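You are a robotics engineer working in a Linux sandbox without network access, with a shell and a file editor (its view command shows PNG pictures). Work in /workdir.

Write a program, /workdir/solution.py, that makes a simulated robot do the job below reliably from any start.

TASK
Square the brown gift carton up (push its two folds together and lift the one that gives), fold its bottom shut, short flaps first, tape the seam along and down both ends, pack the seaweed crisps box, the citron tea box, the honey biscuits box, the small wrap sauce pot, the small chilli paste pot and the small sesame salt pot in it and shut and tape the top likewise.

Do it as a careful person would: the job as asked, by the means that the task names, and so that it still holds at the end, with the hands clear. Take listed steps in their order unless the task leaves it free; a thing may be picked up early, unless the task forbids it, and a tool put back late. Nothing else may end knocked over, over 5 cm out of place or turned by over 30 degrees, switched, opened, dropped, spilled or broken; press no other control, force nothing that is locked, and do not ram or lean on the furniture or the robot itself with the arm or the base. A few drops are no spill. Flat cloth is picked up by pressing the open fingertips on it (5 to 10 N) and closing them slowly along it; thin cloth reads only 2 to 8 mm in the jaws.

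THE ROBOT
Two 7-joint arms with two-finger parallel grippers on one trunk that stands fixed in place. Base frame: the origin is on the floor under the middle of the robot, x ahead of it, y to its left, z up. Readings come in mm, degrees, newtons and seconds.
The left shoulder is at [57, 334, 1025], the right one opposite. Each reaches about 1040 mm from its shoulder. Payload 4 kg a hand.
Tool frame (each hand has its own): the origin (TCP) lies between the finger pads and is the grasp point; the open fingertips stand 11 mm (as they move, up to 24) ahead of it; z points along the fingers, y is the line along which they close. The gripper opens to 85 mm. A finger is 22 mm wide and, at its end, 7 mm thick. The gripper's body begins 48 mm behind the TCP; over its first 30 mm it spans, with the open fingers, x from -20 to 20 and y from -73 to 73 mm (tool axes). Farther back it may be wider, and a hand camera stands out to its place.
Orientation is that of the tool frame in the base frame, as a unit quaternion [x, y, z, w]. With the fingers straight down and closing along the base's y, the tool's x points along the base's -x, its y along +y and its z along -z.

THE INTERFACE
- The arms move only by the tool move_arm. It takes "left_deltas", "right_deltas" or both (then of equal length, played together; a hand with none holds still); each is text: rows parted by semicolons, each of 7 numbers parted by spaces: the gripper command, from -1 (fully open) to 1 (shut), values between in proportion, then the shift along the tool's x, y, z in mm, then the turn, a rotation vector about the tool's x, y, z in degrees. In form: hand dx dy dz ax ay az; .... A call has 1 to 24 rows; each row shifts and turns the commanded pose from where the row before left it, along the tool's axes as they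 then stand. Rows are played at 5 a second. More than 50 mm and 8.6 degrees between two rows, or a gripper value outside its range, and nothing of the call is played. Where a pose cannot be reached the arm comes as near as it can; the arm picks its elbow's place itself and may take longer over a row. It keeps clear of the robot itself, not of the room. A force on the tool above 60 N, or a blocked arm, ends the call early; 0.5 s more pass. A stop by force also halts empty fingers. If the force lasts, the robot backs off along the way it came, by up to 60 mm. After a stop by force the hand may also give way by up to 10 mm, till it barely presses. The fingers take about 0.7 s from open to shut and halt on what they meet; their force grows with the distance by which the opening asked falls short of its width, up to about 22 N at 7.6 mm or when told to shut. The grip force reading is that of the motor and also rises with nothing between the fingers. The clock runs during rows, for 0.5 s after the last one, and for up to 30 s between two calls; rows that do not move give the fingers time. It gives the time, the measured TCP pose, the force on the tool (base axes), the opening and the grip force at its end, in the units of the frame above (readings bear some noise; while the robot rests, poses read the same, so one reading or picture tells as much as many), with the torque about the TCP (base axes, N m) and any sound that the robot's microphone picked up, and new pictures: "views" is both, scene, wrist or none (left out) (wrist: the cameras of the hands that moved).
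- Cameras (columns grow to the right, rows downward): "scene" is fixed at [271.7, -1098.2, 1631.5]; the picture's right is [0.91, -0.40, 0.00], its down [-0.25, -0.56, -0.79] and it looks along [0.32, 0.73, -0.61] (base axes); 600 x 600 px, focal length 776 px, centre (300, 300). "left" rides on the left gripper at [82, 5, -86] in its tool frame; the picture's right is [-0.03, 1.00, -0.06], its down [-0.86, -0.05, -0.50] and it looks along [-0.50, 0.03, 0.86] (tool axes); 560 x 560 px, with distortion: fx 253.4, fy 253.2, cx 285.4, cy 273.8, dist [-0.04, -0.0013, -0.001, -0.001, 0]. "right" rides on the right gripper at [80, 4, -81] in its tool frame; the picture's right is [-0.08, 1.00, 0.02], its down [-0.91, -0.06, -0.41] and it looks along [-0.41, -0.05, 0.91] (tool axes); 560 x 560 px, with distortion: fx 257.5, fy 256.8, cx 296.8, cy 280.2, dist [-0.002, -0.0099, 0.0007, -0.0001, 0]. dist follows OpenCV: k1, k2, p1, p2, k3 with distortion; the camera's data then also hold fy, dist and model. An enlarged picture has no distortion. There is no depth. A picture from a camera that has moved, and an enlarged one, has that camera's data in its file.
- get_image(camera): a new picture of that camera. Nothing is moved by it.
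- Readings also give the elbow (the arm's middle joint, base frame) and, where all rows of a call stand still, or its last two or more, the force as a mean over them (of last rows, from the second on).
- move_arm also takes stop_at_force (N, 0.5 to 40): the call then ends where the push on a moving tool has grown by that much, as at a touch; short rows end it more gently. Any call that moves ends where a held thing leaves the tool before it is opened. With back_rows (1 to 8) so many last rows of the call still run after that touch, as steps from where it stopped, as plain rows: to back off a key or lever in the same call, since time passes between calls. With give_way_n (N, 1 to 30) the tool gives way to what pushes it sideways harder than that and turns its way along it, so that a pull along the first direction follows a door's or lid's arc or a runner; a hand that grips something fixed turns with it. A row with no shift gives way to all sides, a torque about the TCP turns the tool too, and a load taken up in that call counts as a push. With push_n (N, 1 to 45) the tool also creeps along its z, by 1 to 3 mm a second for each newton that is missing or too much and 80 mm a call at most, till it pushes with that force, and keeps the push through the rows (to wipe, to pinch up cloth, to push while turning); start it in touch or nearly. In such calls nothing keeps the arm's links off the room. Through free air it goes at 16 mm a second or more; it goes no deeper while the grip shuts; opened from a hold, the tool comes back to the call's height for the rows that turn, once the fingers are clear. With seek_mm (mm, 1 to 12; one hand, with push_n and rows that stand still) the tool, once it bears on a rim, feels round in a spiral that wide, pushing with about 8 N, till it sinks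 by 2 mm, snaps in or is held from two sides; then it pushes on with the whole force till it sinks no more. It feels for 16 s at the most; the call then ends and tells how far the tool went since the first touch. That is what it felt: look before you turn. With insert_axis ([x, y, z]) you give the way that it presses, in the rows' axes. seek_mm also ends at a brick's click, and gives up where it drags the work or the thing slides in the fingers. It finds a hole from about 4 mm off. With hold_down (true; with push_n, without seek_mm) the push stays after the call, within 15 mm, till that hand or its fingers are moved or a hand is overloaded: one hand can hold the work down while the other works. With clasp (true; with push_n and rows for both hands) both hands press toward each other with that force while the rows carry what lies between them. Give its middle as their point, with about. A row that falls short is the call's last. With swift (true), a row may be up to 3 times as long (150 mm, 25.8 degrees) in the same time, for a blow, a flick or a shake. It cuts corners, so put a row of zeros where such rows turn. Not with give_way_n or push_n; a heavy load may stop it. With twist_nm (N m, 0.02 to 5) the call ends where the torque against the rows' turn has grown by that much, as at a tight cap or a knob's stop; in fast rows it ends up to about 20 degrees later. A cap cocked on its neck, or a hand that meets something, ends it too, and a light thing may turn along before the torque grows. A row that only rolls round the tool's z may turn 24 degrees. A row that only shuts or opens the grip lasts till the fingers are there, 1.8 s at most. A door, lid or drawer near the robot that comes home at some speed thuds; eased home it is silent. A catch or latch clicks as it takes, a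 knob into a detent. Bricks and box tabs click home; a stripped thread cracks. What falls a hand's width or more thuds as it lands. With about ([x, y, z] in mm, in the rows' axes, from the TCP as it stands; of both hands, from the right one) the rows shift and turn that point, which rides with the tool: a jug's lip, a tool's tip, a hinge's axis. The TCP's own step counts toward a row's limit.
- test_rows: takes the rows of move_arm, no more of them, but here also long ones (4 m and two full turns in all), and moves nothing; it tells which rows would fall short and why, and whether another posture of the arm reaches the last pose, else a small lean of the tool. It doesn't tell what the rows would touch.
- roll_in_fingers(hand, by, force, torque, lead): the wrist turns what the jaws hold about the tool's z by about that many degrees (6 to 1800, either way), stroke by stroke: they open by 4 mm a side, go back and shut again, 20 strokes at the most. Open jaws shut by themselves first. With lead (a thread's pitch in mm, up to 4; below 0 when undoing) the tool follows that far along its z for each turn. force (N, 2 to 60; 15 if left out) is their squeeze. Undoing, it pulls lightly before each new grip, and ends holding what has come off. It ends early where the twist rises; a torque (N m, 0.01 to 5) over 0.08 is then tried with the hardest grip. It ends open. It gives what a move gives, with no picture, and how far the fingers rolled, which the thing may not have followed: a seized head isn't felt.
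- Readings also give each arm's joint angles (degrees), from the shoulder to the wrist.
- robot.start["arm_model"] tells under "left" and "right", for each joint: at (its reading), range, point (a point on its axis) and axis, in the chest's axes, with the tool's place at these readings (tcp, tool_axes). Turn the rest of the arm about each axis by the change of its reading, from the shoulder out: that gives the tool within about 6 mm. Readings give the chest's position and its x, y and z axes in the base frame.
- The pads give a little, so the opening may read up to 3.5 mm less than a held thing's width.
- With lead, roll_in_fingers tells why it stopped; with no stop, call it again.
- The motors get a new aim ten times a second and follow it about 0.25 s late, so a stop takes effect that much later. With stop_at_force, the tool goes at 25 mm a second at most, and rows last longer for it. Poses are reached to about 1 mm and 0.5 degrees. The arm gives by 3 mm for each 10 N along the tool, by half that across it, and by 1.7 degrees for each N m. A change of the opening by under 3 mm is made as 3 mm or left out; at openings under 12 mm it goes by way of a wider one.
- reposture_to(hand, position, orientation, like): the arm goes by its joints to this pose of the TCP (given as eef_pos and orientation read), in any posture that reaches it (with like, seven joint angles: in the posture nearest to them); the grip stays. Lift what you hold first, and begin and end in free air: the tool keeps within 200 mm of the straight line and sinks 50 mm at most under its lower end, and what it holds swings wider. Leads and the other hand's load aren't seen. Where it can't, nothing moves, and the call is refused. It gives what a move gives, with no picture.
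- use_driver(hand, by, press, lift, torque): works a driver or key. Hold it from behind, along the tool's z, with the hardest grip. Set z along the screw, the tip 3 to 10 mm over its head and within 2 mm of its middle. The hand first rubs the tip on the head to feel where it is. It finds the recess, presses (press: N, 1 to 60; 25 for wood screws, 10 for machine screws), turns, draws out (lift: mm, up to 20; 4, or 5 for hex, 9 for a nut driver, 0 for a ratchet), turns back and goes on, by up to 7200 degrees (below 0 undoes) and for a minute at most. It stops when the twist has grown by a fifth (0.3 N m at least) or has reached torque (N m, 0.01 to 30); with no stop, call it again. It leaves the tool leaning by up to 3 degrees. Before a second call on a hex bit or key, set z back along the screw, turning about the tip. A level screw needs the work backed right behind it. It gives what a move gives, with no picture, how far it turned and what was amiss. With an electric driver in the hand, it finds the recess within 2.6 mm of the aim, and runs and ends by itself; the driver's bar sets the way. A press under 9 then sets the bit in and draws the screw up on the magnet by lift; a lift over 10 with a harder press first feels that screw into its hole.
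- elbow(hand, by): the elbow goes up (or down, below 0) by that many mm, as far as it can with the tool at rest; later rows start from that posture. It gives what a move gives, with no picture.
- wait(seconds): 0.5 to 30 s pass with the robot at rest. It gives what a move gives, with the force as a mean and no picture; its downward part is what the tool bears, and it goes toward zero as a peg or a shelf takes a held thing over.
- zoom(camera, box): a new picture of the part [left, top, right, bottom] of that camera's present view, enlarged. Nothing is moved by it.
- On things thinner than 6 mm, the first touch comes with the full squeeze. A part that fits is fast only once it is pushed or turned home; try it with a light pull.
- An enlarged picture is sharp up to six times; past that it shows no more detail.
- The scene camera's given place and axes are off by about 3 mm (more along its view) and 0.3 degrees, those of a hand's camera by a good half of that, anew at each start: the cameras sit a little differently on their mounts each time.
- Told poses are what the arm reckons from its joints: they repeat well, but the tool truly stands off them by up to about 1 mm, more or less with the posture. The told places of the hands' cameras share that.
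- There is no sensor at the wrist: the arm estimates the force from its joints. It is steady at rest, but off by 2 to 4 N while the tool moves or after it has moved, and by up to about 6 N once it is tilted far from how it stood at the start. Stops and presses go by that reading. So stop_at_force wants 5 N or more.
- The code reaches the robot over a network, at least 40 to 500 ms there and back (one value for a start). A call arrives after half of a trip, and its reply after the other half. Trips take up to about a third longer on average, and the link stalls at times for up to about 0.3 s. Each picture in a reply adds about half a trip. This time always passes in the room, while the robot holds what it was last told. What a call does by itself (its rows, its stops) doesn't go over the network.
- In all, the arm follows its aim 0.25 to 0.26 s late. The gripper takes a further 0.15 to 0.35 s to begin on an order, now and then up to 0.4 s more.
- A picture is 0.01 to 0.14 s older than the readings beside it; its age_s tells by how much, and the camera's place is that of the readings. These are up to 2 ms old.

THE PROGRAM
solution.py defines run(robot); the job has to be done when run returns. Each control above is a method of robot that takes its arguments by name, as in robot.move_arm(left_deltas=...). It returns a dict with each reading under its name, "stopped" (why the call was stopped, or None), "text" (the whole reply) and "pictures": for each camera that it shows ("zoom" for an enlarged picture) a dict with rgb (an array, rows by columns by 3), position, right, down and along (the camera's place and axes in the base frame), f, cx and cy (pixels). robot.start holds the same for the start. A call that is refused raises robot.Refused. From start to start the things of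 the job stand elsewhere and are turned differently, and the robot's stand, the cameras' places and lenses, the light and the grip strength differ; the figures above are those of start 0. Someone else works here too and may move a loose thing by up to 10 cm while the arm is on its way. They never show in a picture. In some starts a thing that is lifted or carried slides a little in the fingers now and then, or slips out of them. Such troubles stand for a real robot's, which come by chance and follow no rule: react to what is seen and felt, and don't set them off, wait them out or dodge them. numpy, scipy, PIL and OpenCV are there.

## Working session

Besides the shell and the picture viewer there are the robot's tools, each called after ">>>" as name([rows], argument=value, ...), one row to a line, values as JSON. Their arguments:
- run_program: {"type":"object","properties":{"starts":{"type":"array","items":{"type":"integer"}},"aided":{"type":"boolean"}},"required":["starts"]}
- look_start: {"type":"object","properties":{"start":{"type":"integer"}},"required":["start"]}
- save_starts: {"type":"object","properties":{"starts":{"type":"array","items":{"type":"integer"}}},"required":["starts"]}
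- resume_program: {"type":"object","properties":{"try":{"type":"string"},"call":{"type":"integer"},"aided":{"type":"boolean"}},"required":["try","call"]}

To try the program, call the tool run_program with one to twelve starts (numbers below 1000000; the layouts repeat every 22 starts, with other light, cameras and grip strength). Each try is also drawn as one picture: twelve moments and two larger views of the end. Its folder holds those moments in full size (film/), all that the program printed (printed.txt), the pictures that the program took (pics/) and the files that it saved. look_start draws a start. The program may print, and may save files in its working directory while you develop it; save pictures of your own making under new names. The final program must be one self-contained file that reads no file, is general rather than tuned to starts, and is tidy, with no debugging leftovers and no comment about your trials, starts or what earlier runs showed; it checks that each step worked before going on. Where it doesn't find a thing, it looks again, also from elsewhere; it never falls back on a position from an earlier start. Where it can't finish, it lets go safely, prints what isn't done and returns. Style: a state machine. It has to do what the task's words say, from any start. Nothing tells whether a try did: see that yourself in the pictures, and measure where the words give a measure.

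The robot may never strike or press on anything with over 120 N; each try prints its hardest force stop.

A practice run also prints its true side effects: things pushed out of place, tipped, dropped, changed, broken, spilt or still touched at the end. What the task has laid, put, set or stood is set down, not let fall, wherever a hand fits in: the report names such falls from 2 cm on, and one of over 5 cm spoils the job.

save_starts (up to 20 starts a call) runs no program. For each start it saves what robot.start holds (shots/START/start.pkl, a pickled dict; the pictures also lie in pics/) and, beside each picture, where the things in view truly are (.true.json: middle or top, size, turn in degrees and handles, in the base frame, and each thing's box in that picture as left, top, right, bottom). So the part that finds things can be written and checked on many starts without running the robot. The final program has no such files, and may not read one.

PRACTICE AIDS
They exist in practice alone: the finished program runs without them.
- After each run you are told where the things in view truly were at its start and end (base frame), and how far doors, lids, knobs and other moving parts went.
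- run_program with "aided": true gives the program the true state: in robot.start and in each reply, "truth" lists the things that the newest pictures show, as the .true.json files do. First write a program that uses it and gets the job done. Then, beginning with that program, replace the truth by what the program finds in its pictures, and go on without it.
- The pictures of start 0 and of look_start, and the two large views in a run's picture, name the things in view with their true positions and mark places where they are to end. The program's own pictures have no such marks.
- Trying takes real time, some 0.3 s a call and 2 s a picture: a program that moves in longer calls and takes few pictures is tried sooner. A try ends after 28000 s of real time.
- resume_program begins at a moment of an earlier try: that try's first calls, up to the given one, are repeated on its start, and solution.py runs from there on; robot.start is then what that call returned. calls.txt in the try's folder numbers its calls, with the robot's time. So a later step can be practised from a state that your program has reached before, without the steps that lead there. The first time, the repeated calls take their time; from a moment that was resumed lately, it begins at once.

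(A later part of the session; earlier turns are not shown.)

```bash
cd /workdir && cat src/c_sight.py src/d_things.py
```

```text
# ---------------------------------------------------------------- sight

class View:
    """A picture without distortion, its camera, and a map of its edges that leaves out the robot."""

    def __init__(self, picture, robot_balls):
        self.rgb = picture['rgb'].astype(np.float32)
        self.eye = np.asarray(picture['position'], float)
        self.axes = np.column_stack([picture[key] for key in ('right', 'down', 'along')])
        self.focal, self.middle = picture['f'], np.array([picture['cx'], picture['cy']]) - 0.5
        rows, columns = self.rgb.shape[:2]
        pixels = np.stack(np.meshgrid(np.arange(2, columns, 5), np.arange(2, rows, 5)), -1)
        rays = unit(np.dstack([(pixels - self.middle) / self.focal, np.ones(pixels.shape[:2])])) @ self.axes.T
        to_ball, radius = robot_balls[:, :3] - self.eye, robot_balls[:, 3] + 5
        ahead = to_ball @ self.axes[:, 2] > 25
        hidden = (rays @ to_ball[ahead].T > np.sqrt(np.abs(norm(to_ball) ** 2 - radius ** 2))[ahead]).any(-1)
        self.free = cv2.resize((~hidden).astype(np.float32), (columns, rows))
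        self.maps = {0: self.edge_map() * self.free[..., None]}

    def edge_map(self):
        """Each edge as a vector at twice the angle of its normal, of length up to 1 whatever its contrast."""
        smooth = cv2.GaussianBlur(np.log(self.rgb + 40), (0, 0), 1.1)
        gx, gy = cv2.Sobel(smooth, -1, 1, 0, scale=1 / 8), cv2.Sobel(smooth, -1, 0, 1, scale=1 / 8)
        xx, xy, yy = (gx * gx).sum(2), (gx * gy).sum(2), (gy * gy).sum(2)
        scale = cv2.dilate(xx + yy, np.ones((5, 5))) + 12 * np.median(xx + yy) + 1e-4
        return np.dstack([(xx - yy) / scale, 2 * xy / scale])

    def pixel(self, points):
        local = (points - self.eye) @ self.axes
        return self.focal * local[..., :2] / np.maximum(local[..., 2:], 1e-2) + self.middle

    def read(self, image, points):
        """The image's values at the points; zero outside the picture."""
        pixels = np.clip(self.pixel(points), -9, 9999).astype(np.float32)
        values = cv2.remap(image, pixels.reshape(-1, pixels.shape[-2], 2), None, cv2.INTER_LINEAR)
        return values.reshape(points.shape[:-1] + image.shape[2:])

    def unhidden(self, points, solids):
        seen = np.ones(len(points), bool)
        for solid in solids:
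            start, ray = (points - solid.centre) @ solid.axes, (self.eye - points) @ solid.axes + 1e-9
            a, b = (solid.half - 0.4 - start) / ray, (0.4 - solid.half - start) / ray
            seen &= np.maximum(np.minimum(a, b).max(1), 0) > np.minimum(np.maximum(a, b).min(1), 1)
        return seen

    def match(self, points, directions, blur):
        """How well the picture bears out an edge at each point (-1 to 1), within about blur mm."""
        sigma = blur * self.focal / norm(points.reshape(-1, 3)[::7].mean(0) - self.eye)
        level = int(np.clip(np.round(2 * np.log2(sigma + 1e-3) + 1), 0, 10))
        if level not in self.maps:
            sigma = 2 ** ((level - 1) / 2)
            self.maps[level] = cv2.GaussianBlur(self.maps[0], (0, 0), sigma) * np.hypot(1, sigma / 2).item()
        edges = self.read(self.maps[level], points)
        dx, dy = np.moveaxis(self.pixel(points + directions) - self.pixel(points), -1, 0)
        agreement = (edges[..., 0] * (dy * dy - dx * dx) - edges[..., 1] * 2 * dx * dy) / (dx * dx + dy * dy + 1e-9)
        return np.tanh(1.3 * agreement)


def line(*corners, spacing=9):
    """Points along a chain of straight edges, each with its direction: rows of six numbers."""
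    parts = []
    for a, b in zip(np.array(corners[:-1], float), np.array(corners[1:], float)):
        count = max(1, int(norm(b - a) / spacing))
        points = a + (b - a) * (np.arange(count)[:, None] + 0.5) / count
        parts.append(np.hstack([points, np.tile(unit(b - a), (count, 1))]))
    return np.vstack(parts)


def circle(centre, radius, spacing=7):
    angles = np.linspace(0, 360, int(2 * np.pi * radius / spacing), endpoint=False)
    return np.array([(*(centre + radius * heading(a)), *heading(a + 90)) for a in angles])


def outline(solid, spacing=9):
    """The edges of a solid, but for very short ones."""
    parts = []
    for axis in np.flatnonzero(solid.half > 5):
        count = int(np.ceil(2 * solid.half[axis] / spacing))
        grid = np.array(list(product((2 * np.arange(count) + 1) / count - 1, (-1, 1), (-1, 1))))
        points = solid.centre + np.roll(grid, axis, 1) * solid.half @ solid.axes.T
        parts.append(np.hstack([points, np.tile(solid.axes[:, axis], (len(points), 1))]))
    return np.vstack(parts)


class Thing:
    """Something on the table: its foot point, its yaw, and its shape in its own upright frame."""
    NAME, RADIUS, SWING, BLUR, SURE = 'thing', 200, 30, 6, 0.2

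    def __init__(self, foot, yaw):
        self.foot, self.yaw, self.angle, self.score = np.array(foot, float), float(yaw), {}, 0.0

    @property
    def axes(self):
        return turn(UP, self.yaw)

    def at(self, x, y, z):
        return self.foot + self.axes @ (x, y, z)

    def middle(self):
        return np.mean([solid.centre for solid in self.solids()], 0)

    def shape(self):
        """Solids that hold the thing."""
        raise NotImplementedError

    def solids(self):
        return placed(self.shape(), self.foot, self.axes)

    def edges(self):
        return np.vstack([outline(solid) for solid in self.shape()])

    def screens(self):
        """Solids that hide its own edges."""
        return self.solids()

    def rate(self, views, places, blur, screens=()):
        """For each place (x, y, z, yaw), the share of the thing's edges that the views bear out."""
        edges, axes, screens = self.edges(), self.axes, self.screens() + list(screens)
        spins = Rotation.from_rotvec(np.radians(places[:, 3:]) * UP).as_matrix().transpose(0, 2, 1)
        total, seen, expected = np.zeros(len(places)), np.zeros(len(places)), 1
        for view in views:
            shown = edges[view.unhidden(self.foot + edges[:, :3] @ axes.T, screens)]
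            shown = shown[np.random.default_rng(0).permutation(len(shown))[:max(70, 120000 // len(places))]]
            expected += len(shown)
            for first in range(0, len(places) if len(shown) else 0, 4000):
                part = slice(first, first + 4000)
                points = shown[:, :3] @ spins[part] + places[part, None, :3]
                total[part] += view.match(points, shown[:, 3:] @ spins[part], blur).sum(1)
                seen[part] += view.read(view.free, points).sum(1)
        return total / (0.7 * seen + 0.3 * expected)

    def settle(self, views, blurs=(3, 1.5, 0.7), rise=False, screens=()):
        """Move the thing to where it fits best nearby; with rise, also up or down."""
        lever = np.radians(norm(self.edges()[:, :2]).max())
        moves = np.array(list(product((0, -1, 1), (0, -1, 1), (0, -1, 1) if rise else (0,), (0, -1 / lever, 1 / lever))))
        for blur in blurs:
            for _ in range(6):
                places = np.append(self.foot, self.yaw) + np.vstack([moves * blur / 3, moves * blur])
                scores = self.rate(views, places, blur, screens)
                best = scores.argmax()
                self.foot, self.yaw, self.score = places[best, :3], places[best, 3], scores[best]
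                if best == 0:
                    break
        return self.score

    def seek(self, views, reach, swing, rise=False, screens=()):
        """Search within reach (x, y) and swing of the thing's present place."""
        blur, lever = self.BLUR, np.radians(norm(self.edges()[:, :2]).mean())
        spans = [np.unique(steps(-r, r, 1.5 * blur)) for r in np.broadcast_to(reach, 2)]
        moves = np.array(list(product(*spans, (0,), np.unique(steps(-swing, swing, 1.7 * blur / lever)))))
        starts = [np.append(self.foot, self.yaw)]
        places = starts[0] + moves
        scores = self.rate(views, places, blur, screens)
        for _ in range(4):
            starts.append(places[scores.argmax()])
            scores[norm((places - starts[-1]) * (1, 1, 1, lever)) < 3 * blur] = -9
        fits = []
        for place in starts:
            self.foot, self.yaw = place[:3], place[3]
            self.settle(views, (0.6 * blur, 1.5), rise, screens)
            fits.append((self.score, self.foot, self.yaw))
        self.score, self.foot, self.yaw = max(fits, key=lambda fit: fit[0])
        return self.settle(views, (0.7,), rise, screens)

    def tune(self, views, name, values, blur=1.2, screens=()):
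        """Set one of the thing's own angles to the value that fits best."""
        scores = []
        for self.angle[name] in values:
            scores.append(self.rate(views, np.append(self.foot, self.yaw)[None], blur, screens)[0])
        self.angle[name] = values[int(np.argmax(scores))]
        return self.angle[name]

    def refine(self, views):
        """Fit the thing's own angles, if it has any."""


# ---------------------------------------------------------------- the things

CARD, FLAP = 3.5, 81
SHORT_FLAPS, LONG_FLAPS = ('left', 'right'), ('near', 'far')


class Table(Thing):
    """The table: its foot point lies on the front edge of its top, and x points inward."""
    NAME, BLUR = 'table', 4

    def shape(self):
        return [block((400, 0, -40), (800, 2400, 80))]

    def screens(self):
        return []

    def edges(self):
        return line((0, -400, 0), (0, 550, 0), spacing=6)


class Tray(Thing):
    NAME, RADIUS, BLUR = 'tray', 170, 8

    def shape(self):
        return [block((0, 0, 2), (180, 250, 4))] + [block((87 * s, 0, 6), (6, 250, 12)) for s in (-1, 1)] + \
               [block((0, 122 * s, 6), (180, 6, 12)) for s in (-1, 1)]

    def screens(self):
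        return []

    def edges(self):
        return np.vstack([line((90 * s, -110, 12), (90 * s, 110, 12)) for s in (-1, 1)] +
                         [line((-75, 125 * s, 12), (75, 125 * s, 12)) for s in (-1, 1)])


class Sign(Thing):
    """The instruction board behind the work: x runs along its lower edge, y away from its reader."""
    NAME, BLUR, SLOPE = 'instruction board', 8, turn(X, -26)

    def shape(self):
        return [block(self.SLOPE @ (0, 40, 150), (425, 80, 300), self.SLOPE)]

    def screens(self):
        return []

    def edges(self):
        rules = [line((x, 0, 0), (x, 0, 0) + self.SLOPE @ (0, 0, 120)) for x in (-209, -103, 0, 103, 209)]
        return np.vstack(rules + [line((-210, 0, 1), (210, 0, 1), spacing=6)])


class Gun(Thing):
    """The tape gun on its side: x runs from its handle to its nose."""
    NAME, RADIUS, BLUR = 'tape gun', 170, 7
    ROLLER, ROLLER_RADIUS, GRIP = np.array([141.5, -50.5, 32.0]), 12, np.array([-46, -16.5, 28.0])

    def shape(self):
        roll = [block((36, 10, 29), (105, 44, 58), turn(UP, yaw)) for yaw in (0, 45, 90, 135)]
        return roll + [block((-88, -16.5, 29), (130, 22, 34)), block((112, -32, 29), (84, 62, 58)),
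                       block((-20, -17, 2), (56, 50, 4))]

    def middle(self):
        return self.at(0, 0, 40)

    def balls(self):
        rim = [(*((36, 10, z) + 38 * heading(a)), 15) for a in range(0, 360, 30) for z in (15, 43)]
        nose = [(x, y, z, 12) for x, y in (self.ROLLER[:2], (120, -30), (98, -30)) for z in (12, 46)]
        return np.array(rim + nose + [(x, -16.5, 29, 17) for x in (-140, -115, -90, -65)])

    def screens(self):
        return []

    def edges(self):
        handle = line((-151, -27, 43), (-25, -27, 43), (-25, -6, 43), (-151, -6, 43), (-151, -27, 43), spacing=5)
        return np.vstack([handle, circle((36, 10, 55), 52.5), circle((36, 10, 55), 37), circle((141.5, -50.5, 57), 12, 4)])


class Box(Thing):
    """One of the three boxes. A grip is a width and the yaws toward which the hand may lean with it."""
    NAME, RADIUS, SWING, BLUR, SURE, HEIGHT = 'box', 70, 90, 3, 0.3, 36
    GRIPS = ((46, (0, 180)), (72, (90, 270)))

    def shape(self):
        return [block((0, 0, 18), (72, 46, 36))]

    def balls(self):
        return np.array([(x, y, z, 9) for x in (-29, 0, 29) for y in (-16, 16) for z in (9, 27)], float)

    def edges(self):
        return line(*[(36 * x, 23 * y, 36) for x, y in ((1, 1), (1, -1), (-1, -1), (-1, 1), (1, 1))], spacing=3)


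class Pot(Thing):
    """One of the three pots."""
    NAME, RADIUS, SWING, BLUR, SURE, HEIGHT = 'pot', 60, 0, 3, 0.3, 36
    GRIPS = ((54, range(0, 360, 18)),)

    def shape(self):
        return [block((0, 0, 18), (53, 14, 36), turn(UP, yaw)) for yaw in range(0, 180, 45)]

    def balls(self):
        return np.array([(*(18 * heading(a) + z * UP), 9) for a in range(0, 360, 45) for z in (9, 27)])

    def edges(self):
        return circle((0, 0, 36), 27, spacing=3)


class FlatCarton(Thing):
    """The folded carton: x runs from its left fold to its right one, y toward its top flaps."""
    NAME, RADIUS, BLUR = 'flat carton', 230, 8

    def shape(self):
        return [block((0, 0, 6), (370, 252, 12))]

    def screens(self):
        return []

    def edges(self):
        parts = [line((-185, -42, 6), (-185, 42, 6)), line((185, -45, 12), (185, 45, 12))]
        for s in (-1, 1):
            parts.append(line((-182.5, 45 * s, 7), (-182.5, 123 * s, 7), (-27.5, 123 * s, 12.5), (-27.5, 45 * s, 12.5)))
            parts.append(line((-22.5, 47 * s, 12.5), (-22.5, 126.5 * s, 12.5), (182.5, 126.5 * s, 12.5), (182.5, 47 * s, 12.5)))
        return np.vstack(parts)


class Carton(Thing):
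    """The opened carton: x runs from its left wall to its right one.

    It stands with its working end up, or lies with that end toward the robot. Its angles are that of its
    corners and those of the flaps at the working end (0 is open, 90 shut); floored says the other end is shut.
    """
    NAME, RADIUS, SURE = 'carton', 190, 0.15

    def __init__(self, foot, yaw, corner=90, lying=True, floored=False):
        super().__init__(foot, yaw)
        self.lying, self.floored = lying, floored
        self.angle = dict.fromkeys(SHORT_FLAPS + LONG_FLAPS, 0)
        self.angle['corner'] = corner

    def height(self):
        """Height of the middle of the four walls."""
        if self.lying:
            return 80 * sind(self.angle['corner']) + CARD
        return 47 if self.floored else 126

    def middle(self):
        return self.at(0, 0, self.height())

    def top(self, x=0, y=0, z=0):
        """A point measured from the middle of the standing carton's shut upper end."""
        return self.at(x, y, self.height() + 47 + z)

    def wall(self, side):
        """Middle, outward normal, length and height of a wall, measured from the middle of the four."""
        across, sign = heading(self.angle['corner']), 1 if side in ('right', 'far') else -1
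        if side in SHORT_FLAPS:
            normal = sign * np.array([across[1], -across[0], 0])
            return sign * 105 * X + normal * CARD / 2, normal, 160, 83.2
        return sign * (80 * across + Y * CARD / 2), sign * Y, 210, 90.6

    def on_flap(self, side, angle, radius):
        """A point on the middle line of an upper flap's outer face, and the way that folds the flap."""
        middle, normal, _, height = self.wall(side)
        out, face = UP * cosd(angle) - normal * sind(angle), normal * cosd(angle) + UP * sind(angle)
        return self.middle() + self.axes @ (middle + UP * height / 2 + radius * out + face * CARD / 2), -self.axes @ face

    def panels(self, side):
        """A wall, its flap at the working end and its flap at the other end."""
        middle, normal, length, height = self.wall(side)
        along = np.array([-normal[1], normal[0], 0])
        solids = [block(middle, (CARD, length, height), np.column_stack([normal, along, UP]))]
        for end, angle in ((UP, self.angle[side]), (-UP, 90 * self.floored)):
            out, face = end * cosd(angle) - normal * sind(angle), normal * cosd(angle) + end * sind(angle)
            solids.append(block(middle + end * height / 2 + out * FLAP / 2, (CARD, length - 5, FLAP), np.column_stack([face, along, out])))
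        return placed(solids, self.height() * UP, np.column_stack([X, UP, -Y]) if self.lying else np.eye(3))

    def shape(self):
        return [solid for side in SHORT_FLAPS + LONG_FLAPS for solid in self.panels(side)]

    def sides(self, *sides):
        return placed([solid for side in sides for solid in self.panels(side)], self.foot, self.axes)

    def balls(self):
        points = np.vstack([outline(solid, 38) for solid in self.shape()])[::4, :3]
        return np.column_stack([points, np.full(len(points), CARD)])

    def refine(self, views):
        for swing in (15, 4, 2):
            self.tune(views, 'corner', self.angle['corner'] + np.linspace(-swing, swing, 9), max(swing / 5, 1))
            for side in SHORT_FLAPS + LONG_FLAPS:
                self.tune(views, side, self.angle[side] + np.array([0, -1, 1, -2, 2]) * min(swing / 2, 2))
            self.settle(views, (max(swing / 5, 1), 1))
```

```bash
cd /workdir && cat src/e_bench.py; cat harness.py dev.py dry.py solution.py
```

```text
# ---------------------------------------------------------------- the bench

def places_round(thing, reach, step, yaws):
    """Rows of (x, y, z, yaw) round a thing."""
    span = steps(-reach, reach, step)
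    return np.array(list(product(thing.foot[0] + span, thing.foot[1] + span, thing.foot[2:], yaws)))


def at_places(balls, places):
    return carried(np.array(balls, float), places[:, :3], Rotation.from_rotvec(np.radians(places[:, 3:]) * UP).as_matrix())


def moved(thing, foot, yaw):
    thing = deepcopy(thing)
    thing.foot, thing.yaw = np.array(foot, float), yaw
    return thing


class Bench:
    """What stands on the table, and the ways of looking at it and reaching for it."""

    def __init__(self, robot):
        self.rig = Rig(robot)
        self.table = self.sign = self.tray = self.gun = self.carton = None
        self.goods, self.packed, self.held = [], [], {}

    def things(self):
        things = [self.table, self.sign, self.tray, self.gun, self.carton] + self.goods
        return [thing for thing in things if thing and thing not in self.held.values()]

    def solids(self, *but):
        return [solid for thing in self.things() if thing not in but for solid in thing.solids()]

    def inward(self, points):
        """How far the points lie inside the table's front edge."""
        return (points[..., :3] - self.table.foot) @ self.table.axes[:, 0]

    def strain(self, hand, wrists, places):
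        """How far the worst of these places of the wrist lies beyond an easy reach."""
        wrists = at_places(np.column_stack([wrists, np.zeros(len(wrists))]), places)[..., :3]
        return np.maximum(norm(wrists - self.rig.arm[hand].shoulder).max(1) - 680, 0)

    def homeward(self, hand, point, swing=0):
        return heading(yaw_of(self.rig.arm[hand].shoulder - point) + swing)

    def plan(self, hand, way, ranges, solids, **options):
        choice, merit = self.rig.best(hand, way, ranges, solids, **options)
        if merit < WORST_MERIT:
            raise Trouble('the %s hand has no room or reach for its work' % hand)
        return choice

    def reach(self, hand, poses, width=None, alone=True, others=None):
        """Bring the hand to the first of the poses; alone, the other hand makes way for it."""
        rig, other = self.rig, OTHER[hand]
        if alone and gap_to_balls(rig.swept(hand, poses), rig.balls(other)) < 70:
            self.park(other)
        if width is not None:
            rig.jaws(**{hand: width})
        rig.approach(hand, poses, self.solids(), others)

    def park(self, hand):
        rest = self.rig.arm[hand].shoulder + (380, -190 * SIDE[hand], 60), leaning(-X, 15)
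        self.rig.approach(hand, [rest, rest], self.solids())

    def gaze(self, hand, point, radius, distance=380, swing=0, slants=(20, 35, 50, 5), alone=True):
        """Go and take a picture of what lies round the point."""
        def way(slant, more):
            toward = self.homeward(hand, point, swing + more)
            axes = leaning(toward, slant + 14)
            return [(point + distance * (UP * cosd(slant) + toward * sind(slant)) - axes @ EYE, axes)] * 2

        others = None if alone else self.rig.balls(OTHER[hand])
        choice = self.plan(hand, way, (slants, (0, 20, -20, 40, -40)), self.solids(), width=85, wanted=35, others=others)
        self.reach(hand, way(*choice), 85, alone)
        return self.rig.view(hand, point, radius)

    def screens(self, thing):
        """Solids that may hide the thing."""
        return self.carton.screens() if isinstance(thing, (Box, Pot, Gun)) else []

    def locate(self, guesses, hand='right'):
        """Look for a thing that may have been moved; of several guesses at it, gives the one that fits best."""
        views, first = [], guesses[0]
        for swing, reach in ((0, 110), (35, 160), (-35, 220)):
            views.append(self.gaze(hand, first.middle(), first.RADIUS + reach - 50, swing=swing))
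            found = deepcopy(guesses)
            for thing in found:
                thing.seek(views, reach, thing.SWING * len(views), screens=self.screens(thing))
                thing.refine(views)
            thing = max(found, key=lambda thing: thing.score)
            if thing.score > thing.SURE:
                return thing
        raise Trouble('the %s is not to be found' % first.NAME)

    def confirm(self, thing, *hands):
        """A last look from close by: corrects the thing's place, unless it has been moved."""
        views = [self.rig.view(hand, thing.middle(), thing.RADIUS) for hand in hands]
        seen = deepcopy(thing)
        seen.seek(views, thing.RADIUS / 2, min(thing.SWING, 12), screens=self.screens(thing))
        if seen.score < thing.SURE or norm(seen.foot - thing.foot) > 12 or abs(seen.yaw - thing.yaw) > 8:
            raise Trouble('the %s is not where it was' % thing.NAME)
        thing.foot, thing.yaw = seen.foot, seen.yaw

    def find_goods(self, views, kind, count, centre, reach, taken=()):
        """The best matches for goods of one kind, on the tray or beside it."""
        probe, found = kind(centre, 0), []
        places = places_round(probe, reach, 5, np.unique(steps(-kind.SWING, kind.SWING, 10)))
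        places[:, 2] = self.floor(places)
        scores = probe.rate(views, places, probe.BLUR)
        for _ in range(count + 5):
            for other in list(taken) + found:
                scores[norm(places[:, :2] - other.foot[:2]) < (40 if other.score > other.SURE else 12)] = -9
            place = places[scores.argmax()]
            found.append(kind(place[:3], place[3]))
            found[-1].settle(views, screens=self.screens(probe))
        return sorted((good for good in found if good.score > good.SURE), key=lambda good: -good.score)[:count]

    def floor(self, points):
        """The height at which a thing stands at each point."""
        on_tray = (np.abs((points[..., :3] - self.tray.foot) @ self.tray.axes)[..., :2] < (90, 125)).all(-1)
        return self.table.foot[2] + 4 * on_tray

    def take(self, hand, thing, width):
        """Shut the fingers on the thing, which then counts as part of the hand."""
        self.rig.jaws(**{hand: 0})
        if abs(self.rig.width(hand) - width) > 6:
            self.rig.jaws(**{hand: min(85, max(width, self.rig.width(hand)) + 12)})
            raise Trouble('the %s is not properly between the fingers' % thing.NAME)
        position, axes = self.rig.aim[hand]
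        self.held[hand] = thing
        self.rig.load[hand] = carried(thing.balls(), axes.T @ (thing.foot - position), axes.T @ thing.axes)

    def release(self, hand, width):
        self.rig.jaws(**{hand: width})
        self.rig.load[hand] = NO_BALLS
        self.held.pop(hand, None)


# dev harness: logging, overlays, checkpoints
from dev import *
import dev,traceback
T0=time.time(); N=[0]; TRUTH={}; FRESH=[]; SPENT=Counter()
def log(*a): print(*a,file=open('log.txt','a'))
_call=Rig.call
def call(s,name,**k):
    t=time.time()
    try: r=_call(s,name,**k)
    except s.robot.Refused as e: log('   REFUSED',name,k.get('hand'),str(e)[:200]); raise
    finally: N[0]+=1; SPENT[name]+=time.time()-t
    line=[f'{x.name}:{x.lineno}' for x in traceback.extract_stack() if 'f_job' in x.filename or 'solution' in x.filename][-1:]
    heard=[l for l in r['text'].split('\n') if l.startswith('heard')]
    hs=[h for h in HANDS if h+'_deltas' in k or k.get('hand')==h]
    print(N[0],name[:4],*line,*[f"{h[0]} p{s.pose(h)[0]} lag{s.lag(h) if name=='move_arm' else ''} F{s.force(h)} w{s.width(h):.1f} q{np.degrees(s.posture(h)).round().astype(int)}" for h in hs],*heard,r.get('stopped') or '',file=open('moves.txt','a'))
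    if heard: log('  ',N[0],*line,*heard)
    if r.get('truth') and name=='zoom':
        FRESH[:]=[t['name'].replace('brown gift ','') for t in r['truth']]; TRUTH.update(zip(FRESH,r['truth']))
    return r
Rig.call=call
_vi=View.__init__
def vi(s,p,b): _vi(s,p,b); s.raw=(p,b); s.n=N[0]
View.__init__=vi
def angles(): return ' '.join(''.join(w[0] for w in k.split()[1:3])+'=%g'%TRUTH[k]['now'] for k in sorted(FRESH,key=lambda k:k.split()[:0:-1]) if abs(TRUTH[k].get('now',0))>1.5 and 'back wall' not in k)
def error(t):
    if not FRESH: return ''
    if isinstance(t,Carton):
        for a,b in(('carton left wall','carton right wall'),('carton','carton back wall')):
            if a in FRESH and b in FRESH: return 'err %s '%(t.middle()-(np.array(TRUTH[a]['centre'])+TRUTH[b]['centre'])/2)+angles()
        return angles()
    if isinstance(t,FlatCarton) and 'carton' in FRESH: C=TRUTH['carton']; return 'err %s'%(t.foot-C['centre']-80*heading(C['yaw'])+2*UP)
    C=[TRUTH[k] for k in FRESH if k.endswith(t.NAME) and 'goal' not in k]
    if C: C=min(C,key=lambda c:norm(t.foot-c['centre'])); return 'err %s %.0f'%(t.foot-[*C['centre'][:2],C['foot_top_z'][0]],(t.yaw-C['yaw']+90)%180-90)
    return ''
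VIEWS=[]; _view=Rig.view
def view(s,*a): VIEWS.append(_view(s,*a)); return VIEWS[-1]
Rig.view=view
def keep(tag,things,before=None):
    if VIEWS:
        sheet([draw(v,things) for v in VIEWS],len(VIEWS),'o_%03d_%s.jpg'%(N[0],tag))
        pickle.dump(([v.raw for v in VIEWS],things,before,{k:TRUTH[k] for k in FRESH}),open('v_%03d_%s.pkl'%(N[0],tag),'wb'))
    VIEWS.clear()
def say(tag,t): log('  ',N[0],tag,t.NAME,t.foot,'%.1f'%t.yaw,'s=%.2f'%t.score,*['%s=%.0f'%(k[0],v) for k,v in t.angle.items() if abs(v)>1.5],error(t))
LAST=[None]; _seek=Thing.seek
def seek(s,*a,**k): LAST[0]=s; return _seek(s,*a,**k)
Thing.seek=seek
def wrap(name):
    f=getattr(Bench,name)
    def g(s,t,*a,**k):
        VIEWS.clear(); before=deepcopy(t); r=None
        try: r=f(s,t,*a,**k); return r
        finally: o=r if isinstance(r,Thing) else LAST[0]; say(name,o); keep(name,[o],before)
    setattr(Bench,name,g)
wrap('locate'); wrap('confirm')
def restore(robot,folder,n):
    job,state=pickle.load(open(f'/workdir/runs/{folder}/ck_{n:03d}.pkl','rb')); job.rig.robot=robot; N[0]=n; return job,state
def checkpoint(job,state):
    robot,job.rig.robot=job.rig.robot,None; pickle.dump((job,state),open('ck_%03d.pkl'%N[0],'wb')); job.rig.robot=robot
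    log(N[0],state.upper(),'t=%.0f real=%.0f'%(job.rig.reading['time'],time.time()-T0))
def steps_of(robot,resume=None,count=99,state=None):
    job,st=restore(robot,*resume) if resume else (Job(robot),'survey'); state=state or st
    try:
        while state and count:
            checkpoint(job,state); count-=1; was=state
            try: state=getattr(job,state)()
            finally:
                if was=='survey':
                    for t in job.things(): say('survey',t)
                keep(was,job.things())
        checkpoint(job,state or 'end')
    except Exception as e: log('FAILED',N[0],repr(e),[f'{x.name}:{x.lineno}' for x in traceback.extract_tb(e.__traceback__)][1:])
    log({k:round(v) for k,v in SPENT.items()})
    return job
import os
os.environ['OMP_NUM_THREADS']=os.environ['OPENBLAS_NUM_THREADS']='1'
import glob,pickle,time,sys,json
for _f in sorted(glob.glob('/workdir/src/*.py')): exec(compile(open(_f).read(),_f,'exec'))
np.set_printoptions(precision=1,suppress=True,linewidth=200)
from PIL import Image
def draw(view,things,screens=()):
    im=view.rgb*(.6+.4*view.free[...,None]); im=np.ascontiguousarray(im).astype(np.uint8)
    for t in things:
        e=t.edges(); P=t.foot+e[:,:3]@t.axes.T; P=P[view.unhidden(P,t.screens()+list(screens))]
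        for x,y in np.clip(view.pixel(P),-99,999): cv2.circle(im,(int(x*8),int(y*8)),8,(0,255,255),-1,cv2.LINE_AA,3)
    return im
def sheet(ims,cols=3,f='/workdir/v/a.png',size=None):
    if size: ims=[cv2.resize(i,(size,size),interpolation=cv2.INTER_AREA) for i in ims]
    ims=list(ims)+[ims[0]*0]*(-len(ims)%cols)
    Image.fromarray(np.vstack([np.hstack(ims[i:i+cols]) for i in range(0,len(ims),cols)])).save(f)
# kinematic dry run of the whole job on the 22 layouts
from dev import *
import dev,traceback
D=pickle.load(open('db.pkl','rb'))
class Fake:
    class Refused(Exception): pass
    def __init__(s,n):
        s.start=pickle.load(open(f'shots/{n}/start.pkl','rb')); c=np.array(s.start['chest position'])
        s.arm={h:Arm(s.start['arm_model'][h],c) for h in HANDS}; s.q={h:np.radians(s.start[h+'_joint angles'])[None] for h in HANDS}
        s.p={h:(np.array(s.start[h+'_eef_pos']),Rotation.from_quat(s.start[h+'_orientation']).as_matrix()) for h in HANDS}; s.w=dict(left=85,right=85); s.n=Counter(); s.floor=dict(left=0,right=0); s.gap=999; s.ease=99
    def rep(s,text=''):
        r=dict(stopped=None,text=text)
        for h in HANDS: r.update({h+'_eef_pos':s.p[h][0],h+'_orientation':Rotation.from_matrix(s.p[h][1]).as_quat(),h+'_joint angles':np.degrees(s.q[h][0]),h+'_width':max(s.w[h],s.floor[h]),h+'_wrist_force':[0,0,0]})
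        return r
    def move_arm(s,**k):
        s.n['move']+=1; R={h:np.array([r.split() for r in k[h+'_deltas'].split(';')],float) for h in HANDS if h+'_deltas' in k}
        for i in range(len(list(R.values())[0])):
            for h in R:
                r=R[h][i]; p,A=s.p[h]; s.p[h]=(p+A@r[1:4],A@Rotation.from_rotvec(np.radians(r[4:])).as_matrix()); s.w[h]=(1-r[0])*42.5
                if s.w[h]>1: s.floor[h]=0
                s.q[h],e=s.arm[h].solve(s.q[h],s.p[h],8); e=s.arm[h].ease(s.q[h],e)[0]
                if e<s.ease: s.ease=e; s.at=(h[0],np.degrees(s.q[h][0]).astype(int).tolist(),[x.lineno for x in traceback.extract_stack() if 'f_job' in x.filename][0])
            B=[s.arm[h].balls(s.q[h],np.vstack([hand_balls(max(s.w[h],s.floor[h])),s.job.rig.load[h]]))[0] for h in HANDS]; d=norm(B[0][:,None,:3]-B[1][:,:3])-B[0][:,3:]-B[1][:,3]
            if d.min()<s.gap: s.gap=d.min(); s.pair=[int(x)-14 for x in np.unravel_index(d.argmin(),d.shape)]+[[x.lineno for x in traceback.extract_stack() if 'f_job' in x.filename][0]]
        return s.rep()
    def reposture_to(s,hand,position,like,orientation):
        s.n['repo']+=1; s.p[hand]=(np.array(position),Rotation.from_quat(orientation).as_matrix()); s.q[hand]=np.radians(like)[None]; return s.rep()
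    def wait(s,seconds): return s.rep()
Rig.bear=lambda s,*a:None
def touch(s,hand,offset,force=7):
    d=norm(offset); s.shift(hand,unit(offset)*{35:14.5,40:25,22:9}.get(round(d),d/2)); return s.pose(hand)
Rig.touch=touch; Rig.view=lambda s,*a:None
class Dry(Job):
    def confirm(s,*a): pass
    def locate(s,g,hand='right'): s.gaze(hand,g[0].middle(),200); return g[0]
    def take(s,h,t,w): s.rig.robot.floor[h]=w; super().take(h,t,w)
    def transfer(s,w,f,p,h,g,e):
        notes.append('%s w%d t%.0f'%(h[0],w,np.degrees(np.arcsin(f()[0][1][2,0])))); super().transfer(w,f,p,h,g,e)
if len(glob.glob('drystubs.py')): exec(open('drystubs.py').read())
_best=Rig.best; notes=[]
def best(s,hand,way,*a,**k):
    c,m=_best(s,hand,way,*a,**k)
    if m<LIM and state not in('pack',) and sys._getframe(1).f_code.co_name!='take_gun': notes.append('%s.%s%s=%.0f'%(hand[0],way.__name__,str(c).replace(' ','').replace("'%s',"%hand,''),m))
    return c,m
Rig.best=best; LIM=-20
def go(n):
    global state
    f=Fake(n); j=f.job=Dry(f); j.__dict__.update(deepcopy(D[n])); state='make_room'; out=[]; t0=time.time()
    for i in range(60):
        notes.clear(); f.gap=999; f.ease=99; t=time.time()
        try:
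            nxt=getattr(j,state)()
            if state=='make_room' and nxt=='inspect':
                c=j.guesses[0]; notes.append('%s %.0f'%((c.foot-j.carton.foot)[:2],c.yaw-j.carton.yaw))
        except Trouble as e: notes.append('TROUBLE %s @%s'%(e,[x.name+str(x.lineno) for x in traceback.extract_tb(e.__traceback__)][1:])); nxt=None
        if f.gap<20: notes.append('armgap %.0f%s'%(f.gap,f.pair))
        if f.ease<4: notes.append('ease %.0f%s'%(f.ease,f.at))
        if time.time()-t>12: notes.append('%.0fs'%(time.time()-t))
        if notes: out.append((state[:9]+': ' if state!='pack' else '')+' '.join(notes))
        state=nxt
        if not state or state==STOP: break
    print(n,'%.0fs'%(time.time()-t0),dict(f.n),j.carton.foot[:2],round(j.carton.yaw),' | '.join(out),flush=True)
STOP=None
if __name__=='__main__':
    from multiprocessing import Pool
    if sys.argv[1:] and not sys.argv[-1].isdigit(): STOP=sys.argv.pop()
    Pool(2).map(go,[int(a) for a in sys.argv[1:]] or range(22),1)
import sys; sys.path.insert(0,'/workdir')
from harness import *
def run(robot): steps_of(robot)
```

```bash
cd /workdir && sed -n 1,260p src/f_job.py
```

```text
# ---------------------------------------------------------------- the job

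FOLD_CONTACT = {'left': (9, 3.7), 'right': (20, 9.3)}
FOLD_LEANS, FOLD_GAP = (20, 32, 44), 7
TAPE_WAY = ((175, 30, -56), (120, -38, -56), (120, 15, -30), (100, 12, 5), (-95, 12, 5), (-125, 15, 45),
            (-120, -38, 80), (-125, -50, 30), (-190, 60, 30))


def fold_pose(flat, hand, lean, gap=0):
    """Shut fingers with one corner at the crease of a fold; pushed flat, the fold would only jam."""
    out, away = SIDE[hand] * flat.axes[:, 0], flat.axes[:, 1]
    slope, height = FOLD_CONTACT[hand]
    axes = frame((-UP * cosd(slope) - out * sind(slope)) * cosd(lean) + away * sind(lean), out * cosd(slope) - UP * sind(slope))
    corner = axes @ (-11, -7 * np.sign(axes[2, 1]), fingertip(0))
    return flat.at(SIDE[hand] * (185 + gap), 0, height) - corner, axes


def swung(flat, corner, radius=160):
    """How far a point of the right wall's outer face lies from the flat right fold when the carton is opened."""
    proud = CARD * min(1, corner / 60)
    return flat.axes @ (radius * cosd(corner) + proud * sind(corner) - 160, 0, radius * sind(corner) - proud * cosd(corner) - 5.6)


class Job(Bench):
    """The states of the work. Each gives the name of the next one."""

    def __init__(self, robot):
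        super().__init__(robot)
        self.guesses, self.grip, self.taped = [], None, 0

    # ---- looking

    def survey(self):
        rig, views = self.rig, []
        unknown = [block((900, 0, 440), (1100, 3000, 880)), block((1100, 0, 900), (660, 3000, 300))]
        for hand, across in (('right', -560), ('right', -290), ('left', 200), ('left', -20)):
            axes = leaning(unit(self.homeward(hand, np.array([560, across, 0])) - X), 27)
            pose = np.array([570, across, 1150]) - axes @ EYE, axes
            rig.approach(hand, [pose, pose], unknown)
            views.append(rig.view(hand))
        flat = FlatCarton((650, -280, 740), -95)
        flat.seek(views, (150, 320), 45, rise=True)
        _, y, z = flat.foot
        self.table, self.sign = Table((490, y, z), 0), Sign((880, y, z), -90)
        self.tray, self.gun, self.carton = Tray((680, y + 380, z), 0), Gun((700, y - 280, z), 0), flat
        for thing, reach, swing in ((self.table, (110, 0), 20), (self.sign, (130, 220), 45), (self.tray, 170, 90), (self.gun, 170, 70)):
            thing.seek(views, reach, swing)
        for thing in self.things():
            if thing.score < thing.SURE:
                raise Trouble('the %s is not to be found' % thing.NAME)
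        views, self.goods = [self.gaze('left', self.tray.at(0, 0, 40), 170)], []
        for kind in (Pot, Box):
            self.goods += self.find_goods(views, kind, 3, self.tray.foot, 130, self.goods)
        if len(self.goods) < 6:
            raise Trouble('not all goods are to be found')
        return 'make_room'

    def inspect(self):
        """See how the carton stands, and go on with what is due."""
        carton = self.carton = self.locate(self.guesses + [self.carton])
        self.guesses = []
        if isinstance(carton, FlatCarton):
            return 'make_room'
        if carton.lying:
            return 'square_up' if carton.angle['corner'] < 79 else 'roll_over'
        if self.taped and not carton.floored:
            return 'roll_over'
        return 'pack' if carton.floored and self.goods else 'fold_short_flaps'

    # ---- squaring up

    def make_room(self):
        """Slide the flat carton to where both hands can get at its folds."""
        rig, flat = self.rig, self.carton
        places = places_round(flat, 80, 10, flat.yaw + steps(-30, 30, 5))
        change = places - np.append(flat.foot, flat.yaw)
        solids, rim = self.solids(flat, self.table), outline(flat.shape()[0], 25)[::2, :4] * (1, 1, 1, 0)
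        merit = -norm(change * (0.04, 0.04, 0, 0.1)) - 6 * change.any(1) - 0.5 * np.maximum(np.abs(places[:, 3] + 88) - 14, 0)
        merit += np.minimum(self.inward(at_places([(-185, 0, 0, 0), (0, -40, 0, 0), (185, 0, 0, 0)], places)).min(1) - 85, 0)
        for share in (0.5, 1):
            merit += 3 * np.minimum(gap_to_solids(at_places(rim, places - (1 - share) * change), solids) - 8, 0)
        for hand in HANDS:
            merits = []
            for lean in FOLD_LEANS:
                pose = fold_pose(FlatCarton((0, 0, 0), 0), hand, lean, FOLD_GAP)
                gap = gap_to_solids(at_places(carried(hand_balls(0), *pose), places), solids)
                merits.append(2 * np.minimum(gap - 9, 0) - 0.4 * self.strain(hand, [backed(pose, 310)[0]], places))
            merit += np.max(merits, 0)
        change = change[merit.argmax()]
        if not change.any():
            return 'open_up'

        def way(tilt, swing):
            axes = leaning(self.homeward('right', flat.foot, swing), tilt)
            ends = [touching(flat.at(0, 0, 12) + share * change[:3], turn(UP, share * change[3]) @ axes, -UP, 85) for share in (0, 1)]
            return [shifted(ends[0], 130 * UP), *ends, shifted(ends[1], 60 * UP)]

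        choice = self.plan('right', way, ((15, 30), (0, 30, -30)), solids, width=85)
        self.reach('right', way(*choice), 85)
        self.confirm(flat, 'right')
        _, start, end, off = way(*choice)
        self.guesses = [moved(flat, flat.foot + change[:3], flat.yaw + change[3])]
        rig.go('right', shifted(start, 6 * UP))
        rig.bear('right', -UP, 4)
        rig.go('right', shifted(end, rig.aim['right'][0] - start[0]), step=6, twist=2, rest=2)
        rig.go('right', off, step=10)
        return 'inspect'

    def open_up(self):
        """Push the two folds together, and lift the right one as it gives."""
        rig, flat = self.rig, self.carton

        def way(hand, lean):
            poses = [shifted(fold_pose(flat, hand, lean, FOLD_GAP), height * UP) for height in (90, 14)]
            for corner in (2, 4, 6, 8, 11, 14, 18, 22, *range(27, 73, 5)):
                squeeze = np.interp(corner, (2, 8, 22, 40), (21, 21, 9, 4))
                drift = 0.5 * (160 - 160 * cosd(corner)) * flat.axes[:, 0]
                poses.append(shifted(fold_pose(flat, hand, lean, -squeeze), drift + (hand == 'right') * swung(flat, corner)))
            return poses

        leans, solids = {}, self.solids(flat, self.table)
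        for hand in HANDS[::-1]:
            leans[hand] = self.plan(hand, way, ((hand,), FOLD_LEANS), solids, wanted=8)[1]
            self.reach(hand, way(hand, leans[hand]), 0, alone=hand == 'right')
        self.confirm(flat, *HANDS)
        paths, errors = {hand: way(hand, leans[hand]) for hand in HANDS}, {}
        rig.move({hand: paths[hand][1:2] for hand in HANDS}, step=15)
        for hand, (slope, height) in FOLD_CONTACT.items():
            sunk = paths[hand][1][0][2] - rig.touch(hand, -35 * UP)[0][2]
            errors[hand] = 14 + height - 22 * sind(slope) - sunk
            paths[hand] = [shifted(pose, errors[hand] * UP) for pose in paths[hand]]
            rig.go(hand, shifted(paths[hand][1], -13.5 * UP))
        if abs(errors['left'] - errors['right']) > 4.5:
            raise Trouble('a hand came down on something else than the table')
        for thing in self.things():
            thing.foot = thing.foot + np.mean(list(errors.values())) * UP
        self.guesses = [Carton(flat.at(-25 + 80 * cosd(38), 0, 0), flat.yaw, 38)]
        rig.move({hand: paths[hand][2:10] for hand in HANDS}, step=3)
        rig.move({hand: paths[hand][10:] for hand in HANDS}, step=8, rest=10)
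        back = [shifted(paths['right'][-1], swung(flat, corner) - swung(flat, 72)) for corner in range(67, 26, -5)]
        rig.go('right', *back, shifted(back[-1], 12 * flat.axes[:, 0]), shifted(back[-1], 12 * flat.axes[:, 0] + 90 * UP), step=12)
        rig.shift('left', -12 * flat.axes[:, 0])
        rig.shift('left', 110 * UP)
        return 'inspect'

    def square_up(self):
        """The creases spring back by half, so pin the carton by its lowest flap and bend them far past square."""
        rig, carton = self.rig, self.carton
        first = max(carton.angle['corner'], 25)

        def pin(tilt, swing, roll):
            toward = heading(carton.yaw - 90 + swing)
            pose = touching(carton.at(40 - 80 * cosd(carton.angle['corner']), -116, CARD), leaning(toward, tilt, roll), -UP)
            return [shifted(pose, 90 * toward + 60 * UP), shifted(pose, 35 * toward + 14 * UP), shifted(pose, 8 * UP), pose]

        def pushed(lean, corner):
            flat = FlatCarton(carton.at(80 - 80 * cosd(carton.angle['corner']), 0, 0), carton.yaw)
            return shifted(fold_pose(flat, 'right', lean), swung(flat, corner, 146))

        def push(lean):
            start = shifted(pushed(lean, first), 25 * carton.axes[:, 0])
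            return [shifted(start, 90 * UP), start] + [pushed(lean, corner) for corner in steps(first + 5, 141, 6)]

        lean, = self.plan('right', push, (FOLD_LEANS,), self.solids(carton))
        self.reach('right', push(lean), 0)
        others = rig.swept('right', push(lean), rig.posture('right'))
        choice = self.plan('left', pin, ((52, 58, 46), (-10, -25, 5), (270, 90)), self.solids(carton, self.table), others=others)
        self.reach('left', pin(*choice), 0, alone=False, others=others)
        self.confirm(carton, *HANDS)
        rig.go('left', *pin(*choice)[1:3], step=15)
        rig.bear('left', -UP, 6)
        self.guesses = [Carton(carton.at(80 * (cosd(86) - cosd(carton.angle['corner'])), 0, 0), carton.yaw, 86)]
        swing_back = [pushed(lean, corner) for corner in steps(135, 66, 6)]
        rig.go('right', *push(lean)[1:], step=16, rest=5)
        rig.go('right', *swing_back, *swing_back[::-1], pushed(lean, 142), step=16, rest=10)
        rig.go('right', *swing_back, shifted(swing_back[-1], 80 * UP), step=16)
        rig.go('left', *pin(*choice)[2::-1], step=15)
        return 'inspect'

    # ---- turning the carton

    def work_site(self):
        """A place near the carton with room all round, which both arms reach well."""
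        places = places_round(self.carton, 90, 10, steps(-105, -65, 5))
        halo = [(x, y, 62, 36) for x in (-172, 172) for y in (-50, 0, 40)]
        halo += [(x, y, z, 10) for x in (-108, -54, 0, 54, 108) for y, z in ((-126, 10), (126, 10), (160, 130))]
        merit = np.minimum(gap_to_solids(at_places(halo, places), self.solids(self.carton, self.table)) - 20, 0)
        merit += 2 * np.minimum(self.inward(at_places([(-108, -84, 0, 0), (108, -84, 0, 0)], places)).min(1) - 35, 0)
        merit -= 0.4 * self.strain('left', [(-370, 30, 300), (-300, 0, 420)], places)
        merit -= 0.4 * self.strain('right', [(370, 30, 300), (-400, -280, 220), (-80, 0, 520)], places)
        merit -= norm((places - np.append(self.carton.foot, self.carton.yaw)) * (0.02, 0.02, 0, 0.05))
        return places[merit.argmax()]

    def roll_over(self):
        """Clasp the carton between the hands and give it a quarter turn, the side toward the robot going up."""
        rig, before, site = self.rig, self.carton, self.work_site()
        after = Carton(site[:3], site[3], before.angle['corner'] if before.lying else 90, not before.lying, bool(self.taped))

        def clasp(hand, rise, cone, lean, rolled, lift, gap):
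            share = rolled / 90
            middle = before.foot + share * (after.foot - before.foot)
            middle[2] += before.height() * cosd(rolled) + after.height() * sind(rolled) + lift
            body = turn(UP, before.yaw + share * (after.yaw - before.yaw)) @ turn(X, -rolled)
            toward = turn(X, -lean) @ -Y
            tool = frame(-SIDE[hand] * X * cosd(cone) - toward * sind(cone), toward)
            return middle + body @ ((SIDE[hand] * (108.5 + gap), 0, rise) - tool @ (11, 0, fingertip(30))), body @ tool

        def way(*choice):
            stages = [(0, 70, 45), (0, 0, 14), (0, 0, -8), *[(rolled, 22, -8) for rolled in range(0, 91, 10)],
                      (90, 0, -8), (90, 0, 12), (90, 70, 35)]
            return [clasp(*choice, *stage) for stage in stages]

        plans = []
        for rise in (0, 16):
            ranges = (rise,), (35, 42, 49), (15, 5, 25, -5)
            plans.append([rig.best(hand, way, ((hand,), *ranges), self.solids(before), 30) for hand in HANDS])
            if min(merit for _, merit in plans[-1]) > -12:
                break
        plan = max(plans, key=lambda plan: plan[0][1] + plan[1][1])
        if min(merit for _, merit in plan) < WORST_MERIT:
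            raise Trouble('the hands have no room or reach to turn the carton')
        for choice, _ in plan[::-1]:
            self.reach(choice[0], way(*choice), 30, alone=choice[0] == 'right')
        self.confirm(before, *HANDS)
        self.guesses = [after]
        for part, step in ((slice(1, 2), 15), (slice(2, 3), 4), (slice(3, -3), 10), (slice(-3, -1), 4), (slice(-1, None), 15)):
            rig.move({choice[0]: way(*choice)[part] for choice, _ in plan}, step=step, twist=4)
        return 'inspect'

    # ---- folding the flaps

    def fold_short_flaps(self):
        """Each hand folds one; the open right hand ends with a finger on each and keeps them down."""
        rig, carton = self.rig, self.carton
        angles = (*range(0, 91, 9),)

        def left(tilt, swing, roll):
            axes, poses = leaning(heading(carton.yaw + 180 + swing), tilt, roll), []
            for angle in angles:
                point, push = carton.on_flap('left', angle, 42)
                poses.append(touching(point - 22 * carton.axes[:, 1], axes, push))
            return [shifted(poses[0], 70 * UP - 70 * carton.axes[:, 0]), shifted(poses[0], -16 * carton.axes[:, 0])] + poses

        def right(tilt, roll):
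            axes, poses = leaning(-carton.axes[:, 1], tilt, roll), []
            corner = axes @ (-11 * np.sign(axes[2, 0]), 0, fingertip(85)) + 42.5 * carton.axes[:, 0]
            for angle in angles:
                poses.append((carton.on_flap('right', angle, 55)[0] - 30 * carton.axes[:, 1] - corner, axes))
            return [shifted(poses[0], 100 * UP + 20 * carton.axes[:, 0]), shifted(poses[0], 20 * carton.axes[:, 0])] + poses

        solids = self.solids(carton) + carton.sides(*LONG_FLAPS)
        right_choice = self.plan('right', right, ((12, 20, 5), (0, 180)), solids, width=85)
        self.reach('right', right(*right_choice), 85)
        left_choice = self.plan('left', left, ((62, 70, 54), (0, 12, 24), (0, 180, 90, 270)), solids + carton.sides('left')[:1],
                                others=rig.swept('right', right(*right_choice)[-2:], rig.posture('right')))
        self.reach('left', left(*left_choice), 0, alone=False)
        self.confirm(carton, *HANDS)
        paths = {'left': left(*left_choice), 'right': right(*right_choice)}
        rig.move({hand: paths[hand][1:2] for hand in HANDS})
        rig.move({hand: paths[hand][2:8] for hand in HANDS}, step=9)
```

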